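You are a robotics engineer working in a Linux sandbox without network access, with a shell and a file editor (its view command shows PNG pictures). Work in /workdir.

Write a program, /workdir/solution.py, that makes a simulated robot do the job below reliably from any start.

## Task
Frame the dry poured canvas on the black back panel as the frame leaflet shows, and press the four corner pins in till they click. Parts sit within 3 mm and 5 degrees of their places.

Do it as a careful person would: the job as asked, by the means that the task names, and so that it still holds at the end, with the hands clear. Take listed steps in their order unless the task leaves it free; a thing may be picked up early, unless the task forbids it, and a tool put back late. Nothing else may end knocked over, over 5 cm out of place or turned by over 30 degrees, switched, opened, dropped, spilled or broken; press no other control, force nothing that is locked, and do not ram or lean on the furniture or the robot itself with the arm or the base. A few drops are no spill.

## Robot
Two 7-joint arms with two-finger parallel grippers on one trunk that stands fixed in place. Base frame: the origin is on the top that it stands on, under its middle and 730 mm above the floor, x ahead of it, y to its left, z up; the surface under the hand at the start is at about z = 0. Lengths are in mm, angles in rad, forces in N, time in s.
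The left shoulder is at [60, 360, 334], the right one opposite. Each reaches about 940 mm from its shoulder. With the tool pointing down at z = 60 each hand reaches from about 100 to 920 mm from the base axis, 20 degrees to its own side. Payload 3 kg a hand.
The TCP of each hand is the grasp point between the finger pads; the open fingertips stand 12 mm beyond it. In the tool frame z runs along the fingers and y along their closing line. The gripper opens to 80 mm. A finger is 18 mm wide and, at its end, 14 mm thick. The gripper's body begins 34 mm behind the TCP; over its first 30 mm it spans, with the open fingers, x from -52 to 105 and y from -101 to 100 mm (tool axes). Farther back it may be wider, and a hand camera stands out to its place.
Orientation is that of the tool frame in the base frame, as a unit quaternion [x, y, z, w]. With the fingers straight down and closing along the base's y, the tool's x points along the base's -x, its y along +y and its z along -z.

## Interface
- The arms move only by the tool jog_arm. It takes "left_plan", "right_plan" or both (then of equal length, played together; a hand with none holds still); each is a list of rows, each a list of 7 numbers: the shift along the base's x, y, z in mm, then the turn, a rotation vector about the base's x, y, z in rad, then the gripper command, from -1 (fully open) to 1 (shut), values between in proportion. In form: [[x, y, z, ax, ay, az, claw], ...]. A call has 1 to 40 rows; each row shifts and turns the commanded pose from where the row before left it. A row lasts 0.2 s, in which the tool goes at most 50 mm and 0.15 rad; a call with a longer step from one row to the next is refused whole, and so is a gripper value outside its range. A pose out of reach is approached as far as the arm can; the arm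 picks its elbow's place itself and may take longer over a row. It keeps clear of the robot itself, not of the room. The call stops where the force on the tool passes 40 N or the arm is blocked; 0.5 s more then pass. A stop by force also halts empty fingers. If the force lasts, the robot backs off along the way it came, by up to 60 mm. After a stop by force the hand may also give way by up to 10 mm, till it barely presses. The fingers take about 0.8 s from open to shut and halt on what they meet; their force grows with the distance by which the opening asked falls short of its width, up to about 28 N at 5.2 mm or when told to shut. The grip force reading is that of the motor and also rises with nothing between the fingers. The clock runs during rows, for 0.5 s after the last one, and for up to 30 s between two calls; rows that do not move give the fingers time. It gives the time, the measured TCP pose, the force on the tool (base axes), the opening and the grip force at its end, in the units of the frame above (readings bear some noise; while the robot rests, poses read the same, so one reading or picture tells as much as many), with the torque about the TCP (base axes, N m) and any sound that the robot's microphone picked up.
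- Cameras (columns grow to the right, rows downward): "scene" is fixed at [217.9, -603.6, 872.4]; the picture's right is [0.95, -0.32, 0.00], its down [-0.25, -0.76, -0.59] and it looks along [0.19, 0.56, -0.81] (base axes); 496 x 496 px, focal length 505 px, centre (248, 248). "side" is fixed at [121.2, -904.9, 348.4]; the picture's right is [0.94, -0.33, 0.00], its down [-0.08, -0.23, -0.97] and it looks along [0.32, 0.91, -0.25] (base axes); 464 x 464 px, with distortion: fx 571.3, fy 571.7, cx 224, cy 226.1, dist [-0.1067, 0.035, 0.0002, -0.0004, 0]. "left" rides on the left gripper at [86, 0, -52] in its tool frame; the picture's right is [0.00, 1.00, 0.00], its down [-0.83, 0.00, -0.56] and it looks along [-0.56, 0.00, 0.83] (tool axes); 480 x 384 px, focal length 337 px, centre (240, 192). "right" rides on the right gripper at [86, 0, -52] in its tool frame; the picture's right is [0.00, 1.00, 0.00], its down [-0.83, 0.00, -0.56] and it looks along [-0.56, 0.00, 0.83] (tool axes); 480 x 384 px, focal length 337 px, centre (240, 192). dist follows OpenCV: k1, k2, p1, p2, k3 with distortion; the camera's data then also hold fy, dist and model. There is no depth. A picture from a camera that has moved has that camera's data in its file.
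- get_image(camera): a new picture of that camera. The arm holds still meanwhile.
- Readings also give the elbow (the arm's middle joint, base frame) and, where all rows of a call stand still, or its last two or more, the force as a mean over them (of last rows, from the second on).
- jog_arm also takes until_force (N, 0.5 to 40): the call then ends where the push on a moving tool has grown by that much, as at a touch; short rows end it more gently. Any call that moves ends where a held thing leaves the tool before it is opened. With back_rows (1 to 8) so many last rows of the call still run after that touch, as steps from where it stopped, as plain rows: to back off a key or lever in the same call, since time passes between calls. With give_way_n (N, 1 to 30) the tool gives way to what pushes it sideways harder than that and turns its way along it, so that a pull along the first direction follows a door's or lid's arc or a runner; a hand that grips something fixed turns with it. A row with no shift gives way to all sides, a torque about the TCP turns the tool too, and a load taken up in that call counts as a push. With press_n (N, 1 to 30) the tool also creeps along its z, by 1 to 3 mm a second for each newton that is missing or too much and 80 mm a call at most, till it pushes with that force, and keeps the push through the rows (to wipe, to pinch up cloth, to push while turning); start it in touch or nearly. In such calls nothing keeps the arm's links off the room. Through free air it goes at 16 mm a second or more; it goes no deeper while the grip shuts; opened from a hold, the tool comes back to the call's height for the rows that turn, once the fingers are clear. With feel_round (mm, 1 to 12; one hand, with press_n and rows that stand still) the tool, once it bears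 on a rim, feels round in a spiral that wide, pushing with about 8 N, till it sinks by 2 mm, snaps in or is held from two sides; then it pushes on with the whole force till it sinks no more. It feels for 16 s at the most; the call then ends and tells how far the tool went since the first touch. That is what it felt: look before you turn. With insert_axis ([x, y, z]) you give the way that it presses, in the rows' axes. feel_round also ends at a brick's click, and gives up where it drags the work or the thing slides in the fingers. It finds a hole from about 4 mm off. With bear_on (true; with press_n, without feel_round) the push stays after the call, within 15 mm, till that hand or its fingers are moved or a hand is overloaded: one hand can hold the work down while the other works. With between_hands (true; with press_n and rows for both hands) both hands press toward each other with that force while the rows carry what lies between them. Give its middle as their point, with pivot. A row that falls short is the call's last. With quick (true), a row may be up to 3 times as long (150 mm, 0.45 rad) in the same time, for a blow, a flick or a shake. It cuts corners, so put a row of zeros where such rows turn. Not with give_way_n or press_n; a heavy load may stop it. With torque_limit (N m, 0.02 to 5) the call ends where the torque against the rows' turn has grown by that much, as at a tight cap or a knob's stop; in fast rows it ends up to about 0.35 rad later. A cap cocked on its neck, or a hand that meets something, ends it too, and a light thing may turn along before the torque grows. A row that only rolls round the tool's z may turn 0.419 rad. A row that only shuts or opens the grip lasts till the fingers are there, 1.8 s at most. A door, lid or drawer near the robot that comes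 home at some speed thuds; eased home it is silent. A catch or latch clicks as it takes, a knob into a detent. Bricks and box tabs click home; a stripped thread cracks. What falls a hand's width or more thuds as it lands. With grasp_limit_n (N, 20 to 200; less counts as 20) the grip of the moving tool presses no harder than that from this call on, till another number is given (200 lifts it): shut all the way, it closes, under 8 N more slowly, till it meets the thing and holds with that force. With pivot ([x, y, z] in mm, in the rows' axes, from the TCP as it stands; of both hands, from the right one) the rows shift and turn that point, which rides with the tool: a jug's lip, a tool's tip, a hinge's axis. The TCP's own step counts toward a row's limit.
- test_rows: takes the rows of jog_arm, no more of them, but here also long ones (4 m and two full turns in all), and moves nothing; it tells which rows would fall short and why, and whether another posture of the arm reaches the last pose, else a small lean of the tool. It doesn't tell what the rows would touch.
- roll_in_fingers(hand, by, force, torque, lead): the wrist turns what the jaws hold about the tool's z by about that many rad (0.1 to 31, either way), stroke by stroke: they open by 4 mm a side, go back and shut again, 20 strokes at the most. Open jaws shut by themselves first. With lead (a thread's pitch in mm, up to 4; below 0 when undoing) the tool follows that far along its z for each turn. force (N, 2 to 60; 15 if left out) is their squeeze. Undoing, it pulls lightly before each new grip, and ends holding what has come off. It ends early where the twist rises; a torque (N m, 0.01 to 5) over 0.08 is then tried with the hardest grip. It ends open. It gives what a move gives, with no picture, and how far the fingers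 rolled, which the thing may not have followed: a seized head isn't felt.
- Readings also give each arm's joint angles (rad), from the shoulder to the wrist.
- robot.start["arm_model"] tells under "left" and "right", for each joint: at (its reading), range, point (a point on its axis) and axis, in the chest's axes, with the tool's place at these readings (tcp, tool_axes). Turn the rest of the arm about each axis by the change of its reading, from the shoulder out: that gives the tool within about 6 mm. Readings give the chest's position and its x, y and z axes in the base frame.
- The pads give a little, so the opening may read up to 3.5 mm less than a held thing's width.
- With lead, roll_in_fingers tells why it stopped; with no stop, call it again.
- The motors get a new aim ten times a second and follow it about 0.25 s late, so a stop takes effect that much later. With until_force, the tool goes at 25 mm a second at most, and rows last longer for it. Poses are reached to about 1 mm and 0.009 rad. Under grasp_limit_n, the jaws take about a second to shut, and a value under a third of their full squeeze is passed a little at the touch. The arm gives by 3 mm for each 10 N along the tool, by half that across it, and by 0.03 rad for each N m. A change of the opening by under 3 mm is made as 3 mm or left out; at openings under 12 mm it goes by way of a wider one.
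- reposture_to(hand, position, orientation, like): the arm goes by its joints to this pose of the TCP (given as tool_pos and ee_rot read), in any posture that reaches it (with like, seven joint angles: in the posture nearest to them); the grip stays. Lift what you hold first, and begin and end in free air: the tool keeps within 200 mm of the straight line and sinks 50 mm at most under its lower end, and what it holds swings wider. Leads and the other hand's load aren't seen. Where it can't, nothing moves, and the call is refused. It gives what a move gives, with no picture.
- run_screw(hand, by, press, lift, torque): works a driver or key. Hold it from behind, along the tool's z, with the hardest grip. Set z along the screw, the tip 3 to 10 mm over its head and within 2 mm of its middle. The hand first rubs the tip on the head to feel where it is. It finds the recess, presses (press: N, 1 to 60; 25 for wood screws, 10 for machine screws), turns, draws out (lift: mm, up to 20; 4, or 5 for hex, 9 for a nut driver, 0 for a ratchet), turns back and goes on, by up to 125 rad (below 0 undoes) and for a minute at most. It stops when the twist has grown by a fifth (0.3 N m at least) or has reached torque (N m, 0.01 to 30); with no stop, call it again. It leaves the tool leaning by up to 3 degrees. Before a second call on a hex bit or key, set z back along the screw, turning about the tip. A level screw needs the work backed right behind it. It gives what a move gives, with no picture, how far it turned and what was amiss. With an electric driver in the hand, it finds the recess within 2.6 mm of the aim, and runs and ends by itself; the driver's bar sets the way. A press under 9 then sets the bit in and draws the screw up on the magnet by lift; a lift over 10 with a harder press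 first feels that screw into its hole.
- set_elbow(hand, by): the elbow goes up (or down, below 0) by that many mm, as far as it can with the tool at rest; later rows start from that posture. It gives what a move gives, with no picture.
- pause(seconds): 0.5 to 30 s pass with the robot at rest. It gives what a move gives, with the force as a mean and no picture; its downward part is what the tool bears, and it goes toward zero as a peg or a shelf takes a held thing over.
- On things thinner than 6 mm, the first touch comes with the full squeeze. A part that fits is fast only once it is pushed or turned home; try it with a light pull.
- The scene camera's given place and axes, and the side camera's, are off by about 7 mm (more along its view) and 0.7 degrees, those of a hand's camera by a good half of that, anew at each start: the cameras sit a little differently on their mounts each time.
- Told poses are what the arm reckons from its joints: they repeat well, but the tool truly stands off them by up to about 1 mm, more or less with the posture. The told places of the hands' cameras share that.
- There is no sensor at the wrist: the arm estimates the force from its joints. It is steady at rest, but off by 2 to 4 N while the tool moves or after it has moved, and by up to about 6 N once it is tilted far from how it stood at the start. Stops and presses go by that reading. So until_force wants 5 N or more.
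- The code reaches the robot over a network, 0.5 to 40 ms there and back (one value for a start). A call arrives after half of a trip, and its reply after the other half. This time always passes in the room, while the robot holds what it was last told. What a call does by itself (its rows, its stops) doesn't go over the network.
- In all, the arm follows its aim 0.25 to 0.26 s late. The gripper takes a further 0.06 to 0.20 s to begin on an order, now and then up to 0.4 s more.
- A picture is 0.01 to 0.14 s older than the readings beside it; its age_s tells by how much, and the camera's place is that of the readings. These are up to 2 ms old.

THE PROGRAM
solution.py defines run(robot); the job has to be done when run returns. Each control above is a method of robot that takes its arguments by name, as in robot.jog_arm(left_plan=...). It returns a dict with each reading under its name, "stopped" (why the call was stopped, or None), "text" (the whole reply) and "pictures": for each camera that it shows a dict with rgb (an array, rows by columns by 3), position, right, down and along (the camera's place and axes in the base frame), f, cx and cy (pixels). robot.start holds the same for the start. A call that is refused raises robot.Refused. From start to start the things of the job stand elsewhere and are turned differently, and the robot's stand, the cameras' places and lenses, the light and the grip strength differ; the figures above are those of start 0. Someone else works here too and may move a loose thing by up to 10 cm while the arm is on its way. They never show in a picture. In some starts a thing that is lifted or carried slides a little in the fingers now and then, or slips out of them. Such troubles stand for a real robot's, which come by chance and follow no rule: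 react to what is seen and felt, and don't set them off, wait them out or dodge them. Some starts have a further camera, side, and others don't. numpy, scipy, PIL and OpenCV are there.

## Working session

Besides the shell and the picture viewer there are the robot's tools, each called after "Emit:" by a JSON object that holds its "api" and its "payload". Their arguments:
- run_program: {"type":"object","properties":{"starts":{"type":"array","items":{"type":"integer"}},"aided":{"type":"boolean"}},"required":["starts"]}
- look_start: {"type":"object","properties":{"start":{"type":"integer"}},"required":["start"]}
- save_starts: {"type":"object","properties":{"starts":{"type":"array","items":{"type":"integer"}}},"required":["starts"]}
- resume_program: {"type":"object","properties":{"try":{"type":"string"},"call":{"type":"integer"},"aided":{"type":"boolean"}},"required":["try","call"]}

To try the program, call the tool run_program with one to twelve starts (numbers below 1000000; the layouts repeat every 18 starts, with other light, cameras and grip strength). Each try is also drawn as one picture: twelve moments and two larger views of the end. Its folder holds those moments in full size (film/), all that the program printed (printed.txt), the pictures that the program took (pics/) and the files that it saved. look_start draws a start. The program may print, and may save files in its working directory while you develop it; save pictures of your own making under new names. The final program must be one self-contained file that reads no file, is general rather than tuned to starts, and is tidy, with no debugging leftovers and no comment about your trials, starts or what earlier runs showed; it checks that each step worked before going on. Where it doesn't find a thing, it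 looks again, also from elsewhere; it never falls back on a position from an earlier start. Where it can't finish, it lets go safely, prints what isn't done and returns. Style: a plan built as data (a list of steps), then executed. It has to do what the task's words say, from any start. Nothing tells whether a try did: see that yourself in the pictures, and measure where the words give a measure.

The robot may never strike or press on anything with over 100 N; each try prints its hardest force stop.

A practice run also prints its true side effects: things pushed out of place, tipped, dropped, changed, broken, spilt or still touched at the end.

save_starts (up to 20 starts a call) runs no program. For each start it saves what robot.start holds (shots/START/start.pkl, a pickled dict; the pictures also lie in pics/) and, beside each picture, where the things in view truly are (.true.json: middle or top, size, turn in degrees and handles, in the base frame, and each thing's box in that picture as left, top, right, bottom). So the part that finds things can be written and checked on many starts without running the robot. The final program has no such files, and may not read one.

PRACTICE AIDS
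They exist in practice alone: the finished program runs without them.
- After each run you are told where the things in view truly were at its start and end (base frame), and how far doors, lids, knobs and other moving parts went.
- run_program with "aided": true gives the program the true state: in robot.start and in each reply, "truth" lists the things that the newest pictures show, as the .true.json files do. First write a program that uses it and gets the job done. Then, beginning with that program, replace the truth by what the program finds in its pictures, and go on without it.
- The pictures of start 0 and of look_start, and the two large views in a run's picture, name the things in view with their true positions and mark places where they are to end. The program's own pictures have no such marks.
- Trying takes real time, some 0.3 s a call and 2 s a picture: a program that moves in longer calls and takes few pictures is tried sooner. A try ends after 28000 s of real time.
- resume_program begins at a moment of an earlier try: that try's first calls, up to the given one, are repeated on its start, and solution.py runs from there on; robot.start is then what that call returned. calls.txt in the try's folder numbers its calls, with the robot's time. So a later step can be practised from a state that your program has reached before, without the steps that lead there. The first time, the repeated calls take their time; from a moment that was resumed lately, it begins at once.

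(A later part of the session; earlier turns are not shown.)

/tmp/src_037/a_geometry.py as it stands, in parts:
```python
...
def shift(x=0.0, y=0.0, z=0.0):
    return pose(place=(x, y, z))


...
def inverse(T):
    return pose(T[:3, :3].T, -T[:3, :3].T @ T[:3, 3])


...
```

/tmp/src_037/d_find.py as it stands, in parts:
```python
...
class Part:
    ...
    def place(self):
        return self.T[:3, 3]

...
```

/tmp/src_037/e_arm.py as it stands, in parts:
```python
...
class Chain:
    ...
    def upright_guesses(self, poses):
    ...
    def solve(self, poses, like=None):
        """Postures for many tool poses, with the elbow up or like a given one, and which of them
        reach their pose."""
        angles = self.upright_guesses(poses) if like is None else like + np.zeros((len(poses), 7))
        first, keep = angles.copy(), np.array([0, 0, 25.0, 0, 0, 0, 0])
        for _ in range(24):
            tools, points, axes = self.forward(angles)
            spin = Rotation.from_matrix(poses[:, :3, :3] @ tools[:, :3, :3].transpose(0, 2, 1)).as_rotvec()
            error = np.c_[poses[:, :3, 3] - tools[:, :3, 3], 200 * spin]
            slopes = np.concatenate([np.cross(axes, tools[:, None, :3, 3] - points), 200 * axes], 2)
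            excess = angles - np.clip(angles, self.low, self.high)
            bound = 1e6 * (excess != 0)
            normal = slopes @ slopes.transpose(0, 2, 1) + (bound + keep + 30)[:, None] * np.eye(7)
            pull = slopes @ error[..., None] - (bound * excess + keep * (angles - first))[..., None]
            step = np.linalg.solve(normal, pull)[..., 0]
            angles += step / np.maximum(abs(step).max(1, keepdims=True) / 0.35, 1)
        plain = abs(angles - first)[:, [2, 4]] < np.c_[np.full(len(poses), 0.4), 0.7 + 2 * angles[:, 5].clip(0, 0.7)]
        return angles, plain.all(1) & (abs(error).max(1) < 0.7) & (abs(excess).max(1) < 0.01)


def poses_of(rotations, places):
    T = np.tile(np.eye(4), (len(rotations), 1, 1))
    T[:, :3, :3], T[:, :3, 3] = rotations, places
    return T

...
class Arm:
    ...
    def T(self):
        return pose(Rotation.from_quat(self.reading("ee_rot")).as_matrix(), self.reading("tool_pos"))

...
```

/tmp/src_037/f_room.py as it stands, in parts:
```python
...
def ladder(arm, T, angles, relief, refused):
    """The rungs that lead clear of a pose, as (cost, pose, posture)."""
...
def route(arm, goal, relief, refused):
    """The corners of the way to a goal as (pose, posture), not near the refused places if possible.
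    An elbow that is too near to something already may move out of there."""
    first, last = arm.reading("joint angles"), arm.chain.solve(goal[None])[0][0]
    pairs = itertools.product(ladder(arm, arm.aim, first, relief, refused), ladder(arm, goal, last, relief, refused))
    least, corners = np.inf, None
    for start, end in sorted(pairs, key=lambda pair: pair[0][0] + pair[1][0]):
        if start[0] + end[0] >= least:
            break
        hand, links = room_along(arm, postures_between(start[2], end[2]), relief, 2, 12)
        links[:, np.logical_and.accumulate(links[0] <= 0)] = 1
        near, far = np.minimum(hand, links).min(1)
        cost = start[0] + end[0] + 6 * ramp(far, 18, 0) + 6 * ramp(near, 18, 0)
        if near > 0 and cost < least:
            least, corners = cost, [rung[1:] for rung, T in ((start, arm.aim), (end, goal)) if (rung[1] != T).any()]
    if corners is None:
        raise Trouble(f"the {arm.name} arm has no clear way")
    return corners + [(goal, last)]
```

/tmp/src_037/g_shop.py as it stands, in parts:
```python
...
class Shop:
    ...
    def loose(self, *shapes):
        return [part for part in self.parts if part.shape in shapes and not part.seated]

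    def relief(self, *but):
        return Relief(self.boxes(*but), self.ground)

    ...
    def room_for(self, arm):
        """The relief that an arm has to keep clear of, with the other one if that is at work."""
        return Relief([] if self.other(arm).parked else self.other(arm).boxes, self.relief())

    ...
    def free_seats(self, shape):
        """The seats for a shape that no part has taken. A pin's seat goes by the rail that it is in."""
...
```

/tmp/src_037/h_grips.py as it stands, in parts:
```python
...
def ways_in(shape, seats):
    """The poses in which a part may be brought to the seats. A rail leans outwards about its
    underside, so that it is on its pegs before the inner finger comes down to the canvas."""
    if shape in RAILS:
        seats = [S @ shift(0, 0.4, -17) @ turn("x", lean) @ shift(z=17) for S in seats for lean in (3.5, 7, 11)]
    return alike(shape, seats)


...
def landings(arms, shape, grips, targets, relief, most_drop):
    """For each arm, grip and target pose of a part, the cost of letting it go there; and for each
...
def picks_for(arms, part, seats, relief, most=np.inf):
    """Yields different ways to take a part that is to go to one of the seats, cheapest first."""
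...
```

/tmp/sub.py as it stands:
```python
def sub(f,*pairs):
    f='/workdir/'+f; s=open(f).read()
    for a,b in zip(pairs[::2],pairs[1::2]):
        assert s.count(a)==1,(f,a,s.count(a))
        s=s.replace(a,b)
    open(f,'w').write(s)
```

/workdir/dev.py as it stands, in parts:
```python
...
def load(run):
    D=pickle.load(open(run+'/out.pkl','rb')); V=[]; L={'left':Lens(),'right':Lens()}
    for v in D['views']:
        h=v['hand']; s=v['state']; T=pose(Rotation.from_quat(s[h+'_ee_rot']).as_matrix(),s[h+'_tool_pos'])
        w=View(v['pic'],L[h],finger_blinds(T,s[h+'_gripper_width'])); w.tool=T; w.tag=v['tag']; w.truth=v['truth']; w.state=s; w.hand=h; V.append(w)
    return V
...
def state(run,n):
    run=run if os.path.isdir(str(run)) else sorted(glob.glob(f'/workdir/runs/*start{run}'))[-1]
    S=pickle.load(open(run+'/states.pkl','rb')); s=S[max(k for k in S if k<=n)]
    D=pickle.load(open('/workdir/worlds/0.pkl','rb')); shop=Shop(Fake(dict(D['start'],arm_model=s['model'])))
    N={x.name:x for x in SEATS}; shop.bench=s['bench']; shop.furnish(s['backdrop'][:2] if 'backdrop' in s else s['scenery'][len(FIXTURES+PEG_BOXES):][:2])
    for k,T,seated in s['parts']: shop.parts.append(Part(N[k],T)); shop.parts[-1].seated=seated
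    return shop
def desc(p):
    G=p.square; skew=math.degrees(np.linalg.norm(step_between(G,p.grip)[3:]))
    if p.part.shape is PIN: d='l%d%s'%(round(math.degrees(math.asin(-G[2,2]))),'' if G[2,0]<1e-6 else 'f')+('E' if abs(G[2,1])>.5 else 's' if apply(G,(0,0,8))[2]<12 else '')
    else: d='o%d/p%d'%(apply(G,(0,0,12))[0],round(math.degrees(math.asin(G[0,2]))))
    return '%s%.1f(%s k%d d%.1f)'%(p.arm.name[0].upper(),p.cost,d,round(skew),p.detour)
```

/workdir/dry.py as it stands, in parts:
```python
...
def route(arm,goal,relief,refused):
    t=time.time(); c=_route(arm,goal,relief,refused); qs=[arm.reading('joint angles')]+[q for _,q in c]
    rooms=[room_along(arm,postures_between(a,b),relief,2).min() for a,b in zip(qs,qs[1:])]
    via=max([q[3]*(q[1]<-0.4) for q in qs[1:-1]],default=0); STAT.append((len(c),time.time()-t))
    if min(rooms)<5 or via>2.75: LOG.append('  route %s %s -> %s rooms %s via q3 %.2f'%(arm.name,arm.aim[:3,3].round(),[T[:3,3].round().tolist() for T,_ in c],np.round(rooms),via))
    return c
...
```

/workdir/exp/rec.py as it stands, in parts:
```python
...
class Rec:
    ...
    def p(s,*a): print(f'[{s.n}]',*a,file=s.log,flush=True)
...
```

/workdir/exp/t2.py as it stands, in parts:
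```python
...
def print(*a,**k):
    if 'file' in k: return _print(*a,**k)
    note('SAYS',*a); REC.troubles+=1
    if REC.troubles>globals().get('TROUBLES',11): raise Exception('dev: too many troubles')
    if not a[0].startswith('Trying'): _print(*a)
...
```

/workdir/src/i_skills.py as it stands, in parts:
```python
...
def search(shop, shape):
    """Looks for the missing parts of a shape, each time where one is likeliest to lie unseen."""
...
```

```bash
cd /workdir && cat > /tmp/d2.py <<'EOF'
exec(open('/workdir/dev.py').read())
shop=state(360,351); arm=shop.right
part=min(shop.loose(LOWER_RAIL),key=lambda p:p.place[1]); print(part.place)
pick=next(picks_for(shop.arms,part,shop.free_seats(LOWER_RAIL),shop.relief(part))); print(desc(pick))
arm=pick.arm; T=shift(z=37)@part.T@pick.grip; q=arm.chain.solve(T[None])[0][0]; print(q)
arm.load,arm.hold,arm.aim,arm.gap=part,inverse(pick.square),T,0; shop.readings[arm.name+'_joint angles']=q; shop.left.aim=shop.left.rest
targets=ways_in(LOWER_RAIL,shop.free_seats(LOWER_RAIL)); costs,drops=landings([arm],LOWER_RAIL,pick.square[None],targets,shop.relief(),5)
rel=shop.room_for(arm)
for k in np.argsort(costs[0,0])[:6]:
    G=shift(z=29)@targets[k]@pick.square; last,ok=arm.chain.solve(G[None]); print('%.1f'%costs[0,0,k],G[:3,3],last[0],ok)
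    print('  start rungs',[(x[1]-T)[:3,3].round().tolist() for x in ladder(arm,T,q,rel,[])][:20])
    print('  goal rungs',[(x[1]-G)[:3,3].round().tolist() for x in ladder(arm,G,last[0],rel,[])][:20])
    try: print([c[0][:3,3] for c in route(arm,G,rel,[])])
    except Trouble as t: print(t)
    if k==np.argsort(costs[0,0])[1]: break
EOF
python3 /tmp/d2.py; grep -aE "^\[36[34]\]" runs/040_start360/log.txt | cut -c1-250
```

```text
[274.4  75.1  29.5]
R1.2(o27/p10 k0 d0.3)
[ 1.1  0.3 -0.   2.4 -0.5  0.4  1.5]
0.3 [255.7 -77.7  89.6] [ 2.6  0.2 -1.4  2.9 -0.   0.3 -3.6] [False]
  start rungs [[0.0, 0.0, 0.0], [0.0, 0.0, 25.0], [0.0, 0.0, 50.0], [60.0, 0.0, 10.0], [50.0, 0.0, 50.0], [0.0, 0.0, 80.0], [40.0, 0.0, 80.0], [110.0, 0.0, 80.0], [0.0, 0.0, 120.0], [60.0, 0.0, 120.0], [150.0, 0.0, 120.0], [0.0, 0.0, 170.0], [70.0, 0.0, 170.0], [180.0, 0.0, 170.0], [0.0, 0.0, 230.0], [80.0, 0.0, 230.0], [200.0, 0.0, 230.0], [0.0, 0.0, 300.0], [100.0, 0.0, 300.0], [0.0, -120.0, 120.0]]
  goal rungs [[0.0, 0.0, 0.0]]
the right arm has no clear way
0.5 [450.2 -25.5  89.6] [ 0.7  0.4  0.   2.3  0.5  0.6 -1.3] [ True]
  start rungs [[0.0, 0.0, 0.0], [0.0, 0.0, 25.0], [0.0, 0.0, 50.0], [60.0, 0.0, 10.0], [50.0, 0.0, 50.0], [0.0, 0.0, 80.0], [40.0, 0.0, 80.0], [110.0, 0.0, 80.0], [0.0, 0.0, 120.0], [60.0, 0.0, 120.0], [150.0, 0.0, 120.0], [0.0, 0.0, 170.0], [70.0, 0.0, 170.0], [180.0, 0.0, 170.0], [0.0, 0.0, 230.0], [80.0, 0.0, 230.0], [200.0, 0.0, 230.0], [0.0, 0.0, 300.0], [100.0, 0.0, 300.0], [0.0, -120.0, 120.0]]
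  goal rungs [[0.0, 0.0, 0.0], [0.0, 0.0, 25.0], [0.0, 0.0, 50.0], [0.0, 0.0, 80.0], [40.0, 0.0, 80.0], [0.0, 0.0, 120.0], [60.0, 0.0, 120.0], [0.0, 0.0, 170.0], [70.0, 0.0, 170.0], [0.0, 0.0, 230.0], [80.0, 0.0, 230.0], [0.0, 0.0, 300.0], [100.0, 0.0, 300.0], [0.0, -120.0, 120.0], [0.0, -250.0, 230.0]]
[array([300. ,  74.1, 115.1]), array([450.2, -25.5, 139.6]), array([450.2, -25.5,  89.6])]
[363] picture 60 take/look_at_load/look_at_load right
[363] # look_at_load lower rail 0.47 [-0.3  0.3  0.  -0.4  0.6  0.4] true-est [ 1.1 -0.8  0.4] tilt 0
[364] test seat/best_landing/within_reach/reaches/verdict every row is in reach
[364] # SAYS Trying again: the right arm has no clear way.
```

```bash
cd /workdir && cat >> /tmp/d2.py <<'EOF'
k=np.argsort(costs[0,0])[0]
P=np.array([shift(z=z)@targets[k]@pick.square for z in (0,3,8,14,20,29,50)])
q,ok=arm.chain.solve(P); print(np.c_[q,ok],arm.chain.low,arm.chain.high); print(arm.chain.upright_guesses(P)[:,6]); print(np.c_[arm.chain.solve(P,q[0])]); print(drops[0,k])
EOF
python3 /tmp/d2.py | tail -19
```

```text
  start rungs [[0.0, 0.0, 0.0], [0.0, 0.0, 25.0], [0.0, 0.0, 50.0], [60.0, 0.0, 10.0], [50.0, 0.0, 50.0], [0.0, 0.0, 80.0], [40.0, 0.0, 80.0], [110.0, 0.0, 80.0], [0.0, 0.0, 120.0], [60.0, 0.0, 120.0], [150.0, 0.0, 120.0], [0.0, 0.0, 170.0], [70.0, 0.0, 170.0], [180.0, 0.0, 170.0], [0.0, 0.0, 230.0], [80.0, 0.0, 230.0], [200.0, 0.0, 230.0], [0.0, 0.0, 300.0], [100.0, 0.0, 300.0], [0.0, -120.0, 120.0]]
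  goal rungs [[0.0, 0.0, 0.0], [0.0, 0.0, 25.0], [0.0, 0.0, 50.0], [0.0, 0.0, 80.0], [40.0, 0.0, 80.0], [0.0, 0.0, 120.0], [60.0, 0.0, 120.0], [0.0, 0.0, 170.0], [70.0, 0.0, 170.0], [0.0, 0.0, 230.0], [80.0, 0.0, 230.0], [0.0, 0.0, 300.0], [100.0, 0.0, 300.0], [0.0, -120.0, 120.0], [0.0, -250.0, 230.0]]
[array([300. ,  74.1, 115.1]), array([450.2, -25.5, 139.6]), array([450.2, -25.5,  89.6])]
[[ 0.9  0.1 -0.   2.8 -0.8  0.4 -3.   1. ]
 [ 1.   0.1 -0.   2.8 -0.8  0.4 -3.   1. ]
 [ 1.   0.1 -0.   2.8 -0.8  0.4 -3.   1. ]
 [ 1.   0.1 -0.   2.8 -0.7  0.4 -3.   1. ]
 [ 1.   0.1 -0.   2.8 -0.7  0.4 -3.1  1. ]
 [ 2.6  0.2 -1.4  2.9 -0.   0.3 -3.6  0. ]
 [ 2.8  0.2 -1.6  2.9 -0.   0.4 -3.6  0. ]] [-2.8 -1.6 -2.8  0.2 -2.8 -0.5 -3.6] [2.8 1.6 2.8 2.9 2.8 3.  2. ]
[-3.6 -3.6 -3.6 -3.6 -3.6 -3.6 -3.6]
[[ 0.9  0.1 -0.   2.8 -0.8  0.4 -3.   1. ]
 [ 1.   0.1 -0.   2.8 -0.8  0.4 -3.   1. ]
 [ 1.   0.1 -0.   2.8 -0.8  0.4 -3.   1. ]
 [ 1.   0.1 -0.   2.8 -0.7  0.4 -3.   1. ]
 [ 1.   0.1 -0.   2.8 -0.7  0.4 -3.1  1. ]
 [ 1.   0.  -0.   2.8 -0.7  0.4 -3.1  1. ]
 [ 1.  -0.1 -0.   2.8 -0.6  0.5 -3.2  1. ]]
2.783608413085905
```

```bash
cd /workdir && python3 - <<'EOF'
exec(open('/tmp/sub.py').read())
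sub('src/e_arm.py','''        return angles, plain.all(1) & (abs(error).max(1) < 0.7) & (abs(excess).max(1) < 0.01)
''','''        return angles, plain.all(1) & (abs(error).max(1) < 0.7) & (abs(excess).max(1) < 0.01)

    def posture(self, T):
        """The upright posture for one pose, found by way of a pose near it if need be."""
        nearby, reached = self.solve(np.array([shift(x, 0, z) @ T for x, z in ((0, 0), (0, -25), (0, -50), (40, 0))]))
        return self.solve(T[None], nearby[reached.argmax()])[0][0]
''')
sub('src/f_room.py','arm.chain.solve(goal[None])[0][0]','arm.chain.posture(goal)')
EOF
grep -aHE "has been moved|is not where it was" runs/*/log.txt | sed -E 's/log.txt:/ /; s/# SAYS Trying again: //; s/runs\///' | cut -c1-90; python3 - <<'EOF'
import pickle,glob,math,os
# jumps of things between pictures while nothing held them
for d in sorted(glob.glob('/workdir/runs/0[1-4]*')):
    try: D=pickle.load(open(d+'/out.pkl','rb'))
    except Exception: continue
    V=[v for v in D['views'] if v.get('truth')]
    last=None
    for v in V:
        c=[t for t in v['truth'] if 'canvas' in t['name'] and 'spacer' not in t['name']]
        if c:
            if last and math.dist(last,c[0]['centre'])>4 and abs(c[0]['centre'][2]-46)>1.5: print(os.path.basename(d),v.get('n'),v['tag'][-30:],last,c[0]['centre'],c[0].get('tilt'))
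            last=c[0]['centre']
EOF
```

```text
024_start214/ [340] a pin has been moved.
024_start214/ [400] a pin is not where it was.
024_start214/ [528] a pin is not where it was.
024_start214/ [560] a pin is not where it was.
024_start214/ [590] a pin is not where it was.
024_start214/ [645] a pin is not where it was.
024_start214/ [711] a pin is not where it was.
024_start214/ [747] a pin is not where it was.
024_start214/ [784] a pin is not where it was.
024_start214/ [849] a pin has been moved.
024_start214/ [914] a pin is not where it was.
024_start214/ [970] a pin is not where it was.
024_start214/ [1030] a pin is not where it was.
029_start187/ [305] a lower rail is not where it was.
029_start189/ [347] a upper rail is not where it was.
029_start189/ [841] a upper rail is not where it was.
029_start189/ [1000] a upper rail is not where it was.
029_start189/ [1371] a upper rail is not where it was.
029_start189/ [1687] a upper rail is not where it was.
030_start187/ [188] a upper rail is not where it was.
033_start187/ [634] a pin is not where it was.
033_start189/ [241] a canvas has been moved.
033_start189/ [337] a canvas has been moved.
033_start193/ [226] a canvas is not where it was.
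033_start196/ [653] a pin is not where it was.
033_start196/ [747] a pin is not where it was.
033_start196/ [895] a pin is not where it was.
033_start196/ [1037] a pin is not where it was.
033_start196/ [1160] a pin is not where it was.
033_start196/ [1352] a pin is not where it was.
034_start181/ [278] a pin is not where it was.
034_start181/ [695] a pin has been moved.
034_start181/ [762] a pin is not where it was.
034_start184/ [144] a spacer is not where it was.
034_start184/ [268] a spacer is not where it was.
034_start184/ [313] a spacer is not where it was.
034_start184/ [434] a spacer is not where it was.
034_start184/ [471] a spacer is not where it was.
034_start184/ [511] a spacer is not where it was.
034_start185/ [257] a pin is not where it was.
034_start185/ [565] a pin is not where it was.
034_start185/ [840] a pin is not where it was.
034_start191/ [241] a pin has been moved.
034_start191/ [665] a upper rail has been moved.
034_start191/ [924] a pin is not where it was.
034_start192/ [266] a pin has been moved.
034_start192/ [297] a pin has been moved.
034_start192/ [331] a pin has been moved.
034_start192/ [370] a pin has been moved.
034_start192/ [402] a pin has been moved.
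034_start192/ [497] a pin has been moved.
034_start192/ [549] a pin has been moved.
034_start195/ [349] a lower rail is not where it was.
035_start185/ [258] a pin is not where it was.
035_start185/ [346] a pin is not where it was.
036_start183/ [342] a upper rail has been moved.
036_start183/ [476] a pin has been moved.
036_start190/ [366] a upper rail has been moved.
037_start183/ [532] the upper rail has been moved.
037_start190/ [408] the lower rail has been moved.
040_start367/ [131] the spacer has been moved.
040_start375/ [77] the spacer has been moved.
040_start377/ [104] the spacer has been moved.
011_start14 None  [413.0, -232.0, 51.0] [413.0, -232.0, 89.0] 0
011_start14 None  [413.0, -232.0, 89.0] [397.0, -177.0, 55.0] 9
012_start14 None  [352.0, 48.0, 89.0] [352.0, 49.0, 59.0] 0
024_start214 116 lay_canvas [413.0, -232.0, 51.0] [352.0, 48.0, 59.0] 0
029_start187 192 lay_canvas [363.0, -232.0, 51.0] [301.0, 46.0, 59.0] 0
029_start189 200 lay_canvas [413.0, -232.0, 51.0] [353.0, 47.0, 59.0] 0
032_start180 244 lay_canvas [413.0, -332.0, 51.0] [353.0, -52.0, 58.0] 0
032_start188 296 lay_canvas [413.0, -232.0, 51.0] [351.0, 47.0, 59.0] 0
032_start188 331 lay_canvas [351.0, 50.0, 46.0] [352.0, 48.0, 56.0] 0
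032_start193 243 lay_canvas [413.0, -282.0, 51.0] [353.0, -4.0, 59.0] 0
033_start187 197 lay_canvas [363.0, -232.0, 51.0] [301.0, 46.0, 58.0] 0
033_start187 238 lay_canvas [303.0, 46.0, 46.0] [302.0, 46.0, 57.0] 0
033_start189 205 lay_canvas [413.0, -232.0, 51.0] [354.0, 47.0, 59.0] 0
033_start189 223 inspect/close_views/two_views [354.0, 48.0, 59.0] [355.0, 47.0, 50.0] 5
033_start189 508 lay_canvas [355.0, 47.0, 50.0] [357.0, 49.0, 54.0] 6
033_start189 549 lay_canvas [357.0, 49.0, 50.0] [353.0, 49.0, 57.0] 6
033_start193 204 lay_canvas [413.0, -282.0, 51.0] [353.0, -2.0, 59.0] 0
033_start193 221 inspect/close_views/two_views [353.0, -2.0, 59.0] [353.0, 5.0, 51.0] 4
033_start193 276 lay_canvas [353.0, 5.0, 51.0] [352.0, -2.0, 58.0] 4
033_start196 197 lay_canvas [413.0, -232.0, 51.0] [351.0, 47.0, 59.0] 0
033_start196 238 lay_canvas [351.0, 50.0, 46.0] [351.0, 49.0, 58.0] 0
033_start196 256 inspect/close_views/two_views [352.0, 49.0, 58.0] [352.0, 43.0, 51.0] 4
033_start196 279 lay_canvas [352.0, 43.0, 51.0] [352.0, 48.0, 58.0] 4
```

```bash
cd /workdir && cat src/d_find.py; grep -aHE "SAYS.*left the tool" runs/*/log.txt | sed -E 's/log.txt:/ /; s/# SAYS.*//; s/runs\///' > /tmp/drops.txt; python3 - <<'EOF'
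import pickle,glob,math,os,re
for l in open('/tmp/drops.txt'):
    d,n=l.split(); n=int(n[1:-1]); D=pickle.load(open('/workdir/runs/'+d+'out.pkl','rb'))
    V=[v for v in D['views'] if v.get('truth')]
    if not V or 'n' not in V[0]: continue
    b=[v for v in V if v['n']<=n][-1]; A=[v for v in V if v['n']>n][:4]
    before={tuple(t['centre']) for v in V if v['n']<=n and v['n']>n-60 for t in v['truth']}
    line=[x for x in open('/workdir/runs/'+d+'log.txt') if x.startswith('[%d] '%n) and 'left the' in x][0]
    ch={(t['name'],tuple(t['centre']),t.get('tilt')) for v in A for t in v['truth'] if min(math.dist(t['centre'],c) for c in before)>3 and t['centre'][2]<70 and 'shirt' not in t['name'] and 'tray' not in t['name']}
    print(d,n,re.search(r'p\([^)]*\)',line)[0],list(ch)[:2])
EOF
```

```text
# ---------------------------------------------------------------------------------------------
# Finding things in pictures.
# ---------------------------------------------------------------------------------------------

class Lens:
    """How a hand's camera sits off its told pose, and the tints it gives the wooden board."""

    def __init__(self):
        self.error, self.board_tints = np.eye(4), np.zeros(2)


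class Part:
    def __init__(self, shape, T):
        self.shape, self.T, self.seated, self.looks = shape, T, False, 0

    @property
    def place(self):
        return self.T[:3, 3]

    @property
    def boxes(self):
        return placed(self.T, self.shape.boxes)


LEVEL = (20, 20, 0, 0, 0, 5)
FREE = (8, 8, 8, 12, 12, 12)
SEARCHED = np.array([(-310, 270), (-480, 480)])
SPOTS = lattice((*np.ptp(SEARCHED, axis=1) / 2, 0), 15) + (*SEARCHED.mean(1), 0)


def within(point, ranges):
    return ((ranges[:, 0] < point) & (point < ranges[:, 1])).all()


def find_panel(view):
    """The bench's frame, roughly, or None if the picture does not show the back panel."""
    guesses = [(PANEL, shift(*T[:2, 3]) @ turn("z", (heading(T[:3, 0]) + 45) % 90 - 45))
               for T in rectangles([view], black, (200, 200), PANEL_TOP, 3, 3)]
    if guesses:
        score, T, _ = best_fit(guesses, [view], (20, 20, 5, 1, 1, 5))
        if score > 0.45:
            return shift(*T[:2, 3]) @ turn("z", heading(T[:3, 0]))
    return None


def calibrate(views, bench):
    """Finds the panel's pose and the cameras' mounting errors together, from views of the panel.
    Gives the bench's frame and how well the worst view bears it out."""
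    lenses = list(dict.fromkeys(view.lens for view in views))
    spreads = [(40, 40, 40, 6, 6, 6)] * len(lenses) + [(1e3, 1e3, 0, 0, 0, 100)]
    prior = np.diag(np.concatenate([stiffness(spread) for spread in spreads]))
    for reach in (30, 24, 18, 14, 10, 7, 5, 4, 3, 2, 2, 1.5):
        normal, pull = prior * (reach / 2) ** 2, np.zeros(len(prior))
        for view in views:
            at, slope, misfit, weight, *_ = view.edge_equations(
                SLAB if reach > 6 else PANEL, bench, reach, placed(bench, STOPS))
            rows, k = np.zeros((len(at), len(prior))), 6 * lenses.index(view.lens)
            rows[:, k:k + 6], rows[:, -6:] = -motion_rows(at, slope, view.camera), motion_rows(at, slope, bench)
            normal += rows.T * weight @ rows
            pull += rows.T @ (weight * misfit)
        steps = np.linalg.solve(normal, pull).reshape(-1, 6)
        for lens, step in zip(lenses, steps):
            lens.error = lens.error @ twist(step)
        bench = bench @ twist(steps[-1])
    wood = apply(bench, [(x, y, BOARD_TOP) for x in (-135, -120, 120, 135) for y in range(-100, 101, 10)])
    for lens in lenses:
        colours = [sampled(view.smooth, view.project(wood)[None])[0][view.shows(wood)]
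                   for view in views if view.lens is lens]
        lens.board_tints = np.median(tints(np.concatenate(colours)), 0)
    return bench, min(fit(PANEL, bench, [view], (1, 1, 0, 0, 0, 0.3), placed(bench, STOPS), (2, 1.5))[0]
                      for view in views)


def find_leaflet(views, bench):
    """The leaflet's pose beyond the board, or None."""
    guesses = sorted((bench @ shift(x, y) for x in range(145, 260, 6) for y in range(-160, 161, 7)),
                     key=lambda T: -math.prod(colour_share(LEAFLET, T, views)))
    score, T, _ = best_fit([(LEAFLET, T) for T in guesses[:8]], views, LEVEL)
    return T if score > 0.4 else None


def at_height(points, eye, z):
    """The points at heights z that look from the eye like these."""
    return eye + (points - eye) * ((z - eye[2]) / (points[..., 2] - eye[2]))[..., None]


TILTS = np.array([turn("y", pitch) @ turn("x", lean) for lean in (0, 13, -13) for pitch in range(-42, 43, 3)])


def lying(shape, stance, top, eye, floor):
    """The poses in which a shape in a stance may rest on the floor, if it looks from the eye like
    the rectangle at top."""
    points = apply(stance, shape.skin[::2])
    length, rise = np.ptp(points[:, 0]), points[:, 2].max() * (shape is not PIN)
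    clouds, rests = clouds_at(TILTS, points - apply(stance, shape.core).mean(0)), {}
    for z, aside in itertools.product(range(5, 86, 10), (0, -5, 5)):
        frame = shift(*at_height(apply(top, (0, aside, 0)), eye, z + rise)[:2]) @ pose(top[:3, :3])
        (room,) = floor.headroom(apply(frame, clouds), -3)
        if abs(room.max() + z) < 9:
            tilt = TILTS[room.argmax()]
            rests.setdefault((round(room.max() / 6), *np.rint(tilt[2, :2] * 7)), (-room.max(), tilt))
    ends = np.outer(BOTH, (length / 2, 0, 0))
    for z, tilt in rests.values():
        a, b = at_height(apply(top, ends), eye, z + rise + apply(tilt, ends)[:, 2])
        yield shift(*(a + b) / 2 - rise * UP) @ turn("z", heading(b - a)) @ tilt @ stance


def guesses_for(shapes, top, eye, floor):
    """The ways in which things of like-coloured shapes may lie, as (shape, pose)."""
    stances = [(shape, np.eye(4)) for shape in shapes]
    if shapes[0] is PIN:
        stances = [(PIN, turn("z", yaw) @ turn("y", 90)) for yaw in (0, 180)]
    elif shapes[0] is not CANVAS:
        stances += [(shapes[0], turn("x", roll)) for roll in (90, -90)]
    for shape, stance in stances:
        uneven = shape is LOWER_RAIL or stance[1, 2] != 0 and shape is not PIN
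        for T in lying(shape, stance, top, eye, floor):
            yield from ((shape, T @ shift(x)) for x in ((-18, 0, 18) if uneven else (0,)))


def overlap(a, b):
    """How much of the one part's core lies within the other part."""
    return inside(apply(a.T, a.shape.core), b.boxes, 2).mean()


def settled(guesses, views, boxes, floor):
    """The best fit of the guesses, also tried farther along its length, as (score, part)."""
    _, T, shape = best_fit(guesses, views, FREE, boxes, floor=floor)
    along = 0.5 * np.eye(3)[shape.long_axis] * math.sqrt(shape.size[shape.long_axis])
    guesses = [(shape, T @ shift(*k * along)) for k in range(-3, 4)]
    if shape is PIN:
        guesses += [(PIN, T @ turn("y", 180))]
    score, T, _ = best_fit(guesses, views, FREE, boxes, (5, 3), floor)
    return score, Part(shape, upright(shape, T))


def upright(shape, T):
    """The same pose of a pin, spun so that its y axis is level and its x axis points down."""
    if shape is not PIN or abs(T[2, 2]) > 0.999:
        return T
    across = unit(np.cross(UP, T[:3, 2]))
    return pose(np.c_[np.cross(across, T[:3, 2]), across, T[:3, 2]], T[:3, 3])


def likenesses(shape, count, views, blinds):
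    """Yields rectangles that look like a shape from above, each with a view that shows it."""
    size, z, cell = ((46, 6), 15, 1) if shape is PIN else (shape.size[:2], 58 if shape is CANVAS else 7 + shape.size[2], 2)
    if shape is not PIN:
        for top in rectangles(views, shape.colour, size, z, cell, 2 * count + 3, blinds):
            yield top, min(views, key=lambda view: np.linalg.norm(view.eye - top[:3, 3]))
    ranked = [[(top, view) for top in rectangles([view], shape.colour, size, z, cell, count + 3, blinds)] for view in views]
    yield from filter(None, itertools.chain(*itertools.zip_longest(*ranked)))


def sighted(shapes, count, views, bench, backdrop, floor, known):
    """Up to count things in the views that look like these like-coloured shapes and are not among
    the known parts or in the backdrop, as (score, part) pairs, best first."""
    shape, found = shapes[0], []
    boxes = backdrop + placed(bench, FIXTURES) + [b for part in known for b in part.boxes]
    blinds = backdrop + [b for part in known if part.shape.colour is shape.colour for b in part.boxes]
    if shape is PIN:
        standing = [fit(PIN, bench @ socket, views, (1, 1, 1, 1, 1, 0), boxes) for socket in SOCKETS]
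        found = distinct([(score, Part(PIN, T)) for score, T in standing], known)
    for top, view in likenesses(shape, count, views, blinds):
        sure = [part for score, part in found if score > 0.68]
        if len(sure) >= count:
            break
        spine = apply(top, np.outer(np.linspace(-0.4, 0.4, 7), (shape.size[shape.long_axis], 0, 0)))
        if (within(apply(inverse(bench), top[:3, 3])[:2], SEARCHED)
                and hidden(view.eye, spine, blinds + [b for part in sure for b in part.boxes], 3).mean() < 0.5):
            near = sorted(views, key=lambda v: np.linalg.norm(v.eye - top[:3, 3]))
            near = [v for v in near if v.shows(spine).sum() > 2][:3]
            guesses = list(guesses_for(shapes, top, view.eye, floor))
            if near and guesses:
                found = distinct([*found, settled(guesses, near, boxes, floor)], known)
    return found[:count]


def distinct(found, known):
    """The best of those (score, part) pairs that claim the same place."""
    kept = []
    for score, part in sorted(found, key=lambda f: -f[0]):
        if score > 0.3 and not any(overlap(part, other) > 0.25 for other in [*known, *(p for _, p in kept)]):
            kept.append((score, part))
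    return kept
030_start187/ 387 p(310.8 160.1 119.9) [('upper frame rail', (316.0, 164.0, 32.0), 34)]
032_start187/ 98 p(242.5 -232.0 73.4) []
033_start196/ 326 p(450.6 49.4 90.3) [('lower frame rail', (442.0, 49.0, 38.0), 0)]
033_start196/ 615 p(270.3 -325.2 117.1) [('corner pin', (252.0, -353.0, 6.0), 83)]
034_start184/ 225 p(222.7 172.6 112.9) [('canvas spacer', (221.0, 177.0, 48.0), 19)]
034_start185/ 297 p(479.0 19.1 70.8) [('corner pin', (475.0, 3.0, 21.0), 93)]
034_start185/ 628 p(271.0 123.0 41.4) [('corner pin', (291.0, 120.0, 17.0), 83)]
034_start185/ 668 p(316.5 121.0 116.3) [('corner pin', (340.0, 143.0, 18.0), 83)]
034_start185/ 740 p(465.5 109.3 71.5) []
035_start185/ 485 p(417.2 197.8 100.4) [('lower frame rail', (352.0, 196.0, 29.0), 0)]
035_start185/ 664 p(347.5 248.0 98.8) [('upper frame rail', (323.0, 258.0, 29.0), 0)]
035_start185/ 778 p(311.4 103.7 79.8) [('corner pin', (301.0, 108.0, 18.0), 83)]
035_start185/ 987 p(379.9 -40.8 108.3) [('corner pin', (379.0, -18.0, 60.0), 83)]
035_start191/ 232 p(403.6 -201.5 97.8) [('corner pin', (414.0, -215.0, 18.0), 83)]
036_start186/ 431 p(330.5 164.2 69.5) [('corner pin', (339.0, 173.0, 18.0), 83)]
036_start186/ 594 p(257.0 190.3 63.8) []
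036_start186/ 664 p(319.0 214.0 63.1) [('corner pin', (333.0, 204.0, 18.0), 83)]
036_start186/ 868 p(327.2 -18.7 149.4) [('corner pin', (322.0, 29.0, 60.0), 83)]
037_start183/ 329 p(318.5 125.1 105.9) [('corner pin', (306.0, 137.0, 35.0), 26), ('corner pin', (537.0, -171.0, 42.0), 84)]
037_start183/ 456 p(327.6 228.6 89.8) [('lower frame rail', (349.0, 229.0, 29.0), 0)]
040_start376/ 436 p(205.5 110.3 64.5) [('corner pin', (164.0, 82.0, 6.0), 83)]
```

```bash
cd /workdir && wc -l src/*.py && cat mk.sh && cat src/k_job.py
```

```text
   116 src/a_geometry.py
   348 src/b_vision.py
   138 src/c_model.py
   187 src/d_find.py
   240 src/e_arm.py
   153 src/f_room.py
   158 src/g_shop.py
   203 src/h_grips.py
   624 src/i_skills.py
   193 src/k_job.py
  2360 total
#!/bin/bash
# mk.sh [exp file] [run dir, call]  -> solution.py ; with run dir and call, embeds the state kept there
cat src/[a-y]_*.py exp/rec.py > solution.py
if [ -n "$2" ]; then python3 - "$2" "$3" >> solution.py <<'P'
import pickle,sys,glob,base64,zlib,os
d=sys.argv[1]; d=d if os.path.isdir(d) else sorted(glob.glob(f'runs/{d}_*'))[-1]
s=pickle.load(open(d+'/states.pkl','rb'))[int(sys.argv[2])]
print('import base64,zlib\nRESUME=pickle.loads(zlib.decompress(base64.b64decode(%r)))'%base64.b64encode(zlib.compress(pickle.dumps(s))))
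P
fi
[ -n "$LAST" ] && echo "LAST=$LAST" >> solution.py
cat "${1:-exp/t2.py}" >> solution.py


# ---------------------------------------------------------------------------------------------
# The job.
# ---------------------------------------------------------------------------------------------

SPARE_TRIES = 16


def picks_of(shop, part, to_seat):
    return picks_for(shop.arms, part, shop.free_seats(part.shape) if to_seat else [], shop.relief(part))


def first_within_reach(shop, picks):
    return next((pick for pick in itertools.islice(picks, 40) if shop.within_reach(pick.arm, pick.part.T @ pick.grip)), None)


def move(shop, part, to_seat):
    """Takes a part to a free seat if that is wanted and can be done, or else to a better place. Tells
    whether it was carried, rather than only pushed along."""
    pick = first_within_reach(shop, picks_of(shop, part, to_seat))
    pushing = [(sweep, 5.5), (shove, 5.5), (drag, 20)] if part.shape is PIN else [(drag, 8.5)]
    effort = pick.cost - pick.detour if pick else np.inf
    if any(effort > bearable and push(shop, part) for push, bearable in pushing):
        return False
    if pick is None:
        raise Trouble(f"there is no way to take the {part.shape.name}")
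    take(shop, pick)
    if not (to_seat and pick.detour < BY_THE_TABLE and seat(shop, pick.arm)):
        handed = pick.detour >= BY_THE_OTHER_HAND and hand_over(shop, pick.arm)
        lay_down(shop, shop.other(pick.arm) if handed else pick.arm)
    return True


def sits(shop, part):
    """Whether a part lies flat in a seat. A bar that is down so far can only be on its pegs."""
    ends = [(s * part.shape.size[0] / 2, 0, 0) for s in BOTH]
    off = apply(part.T, ends) - apply(nearest_seat(shop, part), ends)
    if part.shape is CANVAS:
        return misfit(shop, part) < 4.5 and np.linalg.norm(off.mean(0)[:2]) < 2.3
    return part.shape is not PIN and misfit(shop, part) < 7 and abs(off[:, 2]).max() < 3


def on_panel(shop, part):
    return inside(apply(part.T, part.shape.skin), [box((-100, 100), (-100, 100), (PANEL_TOP, 200), shop.bench)]).any()


def in_hole(shop, pin):
    return pin.T[2, 2] > 0.97 and any(math.dist(S[:2, 3], pin.place[:2]) < 4 for S in shop.free_seats(PIN))


def easiest(shop, parts, shape=None):
    """The part that is easiest to take, and the arm for it. Only parts of the shape go to seats."""
    options = []
    for part in parts:
        pick = next(picks_of(shop, part, part.shape is shape), None) if part.shape in GRIPS else None
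        cost, arm = (pick.cost, pick.arm) if pick else (2 * AWKWARD, shop.nearer_arm(part.place))
        options.append((cost + part.looks, part, arm))
    return min(options, key=lambda option: option[0])[1:]


def next_part(shop, shape):
    """The part to deal with next, and the arm for it. What lies on the panel comes first."""
    for part in shop.loose(shape):
        if misfit(shop, part) < 12 or shape is PIN and in_hole(shop, part):
            return part, shop.arm_at_work()
    return easiest(shop, [part for part in shop.loose(*SEATS) if on_panel(shop, part)] or shop.loose(shape), shape)


def advance(shop, shape):
    """Looks at one part, and does what brings the parts of this shape nearer to their seats."""
    if shop.missing([shape]):
        search(shop, shape)
    part, arm = next_part(shop, shape)
    if part.shape is PIN is shape and in_hole(shop, part):
        return press_pin(shop, part)
    inspect(shop, arm, part)
    if part.shape is shape and sits(shop, part):
        part.T, part.seated = shift(*part.place[:2], nearest_seat(shop, part)[2, 3]) @ turn("z", heading(part.T[:3, 0])), True
    elif part.shape is CANVAS:
        lay_canvas(shop, part)
    else:
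        move(shop, part, part.shape is shape)


def recover(shop):
    """Brings the hands, empty, up out of whatever went wrong."""
    shop.arm_at_work().shunned.append(shop.arm_at_work().goal)
    for arm in shop.arms:
        if arm.load and arm.opening < 1.5:
            arm.load.T = arm.T @ arm.hold
            shop.forget(arm.load)
            arm.load = None
        if arm.load:
            arm.move(shift(z=20) @ arm.aim, speed=6, exact=False)
            lay_down(shop, arm)
        elif arm.T[2, 3] < 120:
            arm.set_gap(min(max(arm.gap, arm.opening + 2 * RELEASE_GAP), FULL_OPENING))
            with contextlib.suppress(Blocked):
                arm.move(hover_over(shop, arm.aim, 20), speed=8)


def persist(shop, action, done, tries):
    """Repeats an action till something is done, and recovers from each trouble on the way."""
    troubled = any(arm.load for arm in shop.arms)
    for _ in range(tries):
        try:
            if troubled:
                recover(shop)
            troubled = False
            if done():
                return
            action()
        except Trouble as trouble:
            print(f"Trying again: {trouble}.")
            troubled = True
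    if troubled or not done():
        raise Stuck("it was tried too often")


def take_stock(shop):
    persist(shop, lambda: survey(shop), lambda: shop.parts, 4)


def assemble(shop, shape):
    persist(shop, lambda: advance(shop, shape), lambda: not shop.free_seats(shape), 4 * len(SEATS[shape]) + SPARE_TRIES)


def can_wait(shop, pin):
    """Whether a pin will be easy to take once the frame stands, or at least easier than now."""
    most = max(pick_cost(shop.arms, pin, [], shop.relief(pin), AWKWARD) - 1, BY_THE_TABLE + 0.5)
    return first_within_reach(shop, picks_for(shop.arms, pin, shop.free_seats(PIN), shop.relief_before(PIN, pin), most))


def free_pins(shop):
    """Moves those pins into the open that the frame would box in, or that no hand can reach."""
    free = []

    def waiting():
        return [pin for pin in shop.loose(PIN) if pin not in free]

    def free_one():
        if not waiting():
            search(shop, PIN)
        pin, arm = easiest(shop, waiting())
        inspect(shop, arm, pin)
        if can_wait(shop, pin) or move(shop, pin, False):
            free.append(pin)

    with contextlib.suppress(Stuck):
        persist(shop, free_one, lambda: not waiting() and not shop.missing([PIN]), 4 + SPARE_TRIES)


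def clear_hands(shop):
    persist(shop, lambda: [shop.park(arm) for arm in shop.arms], lambda: all(arm.parked for arm in shop.arms), 4)


def give_up(shop):
    """Sets down whatever the hands hold, and takes them clear."""
    with contextlib.suppress(Trouble):
        recover(shop)
    for arm in shop.arms:
        with contextlib.suppress(Trouble):
            if arm.load:
                arm.touch(shift(z=FINGERTIP - arm.aim[2, 3]) @ arm.aim, 6, 5)
                let_go(shop, arm)
            shop.park(arm)


Step = collections.namedtuple("Step", "words action arguments")

PLAN = [
    Step("find the back panel and the parts", take_stock, ()),
    Step("set the two spacers on their pegs", assemble, (SPACER,)),
    Step("lay the canvas on the spacers", assemble, (CANVAS,)),
    Step("move pins out of the frame's way", free_pins, ()),
    Step("set the two lower rails on their pegs", assemble, (LOWER_RAIL,)),
    Step("set the two upper rails across them", assemble, (UPPER_RAIL,)),
    Step("press the four corner pins in", assemble, (PIN,)),
    Step("take the hands clear", clear_hands, ()),
]


def run(robot):
    shop = Shop(robot)
    for number, step in enumerate(PLAN):
        try:
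            step.action(shop, *step.arguments)
        except (Trouble, Stuck) as trouble:
            give_up(shop)
            print(f"Giving up: {trouble}. Not done: {'; '.join(step.words for step in PLAN[number:])}.")
            return
    print("The canvas is framed.")
```

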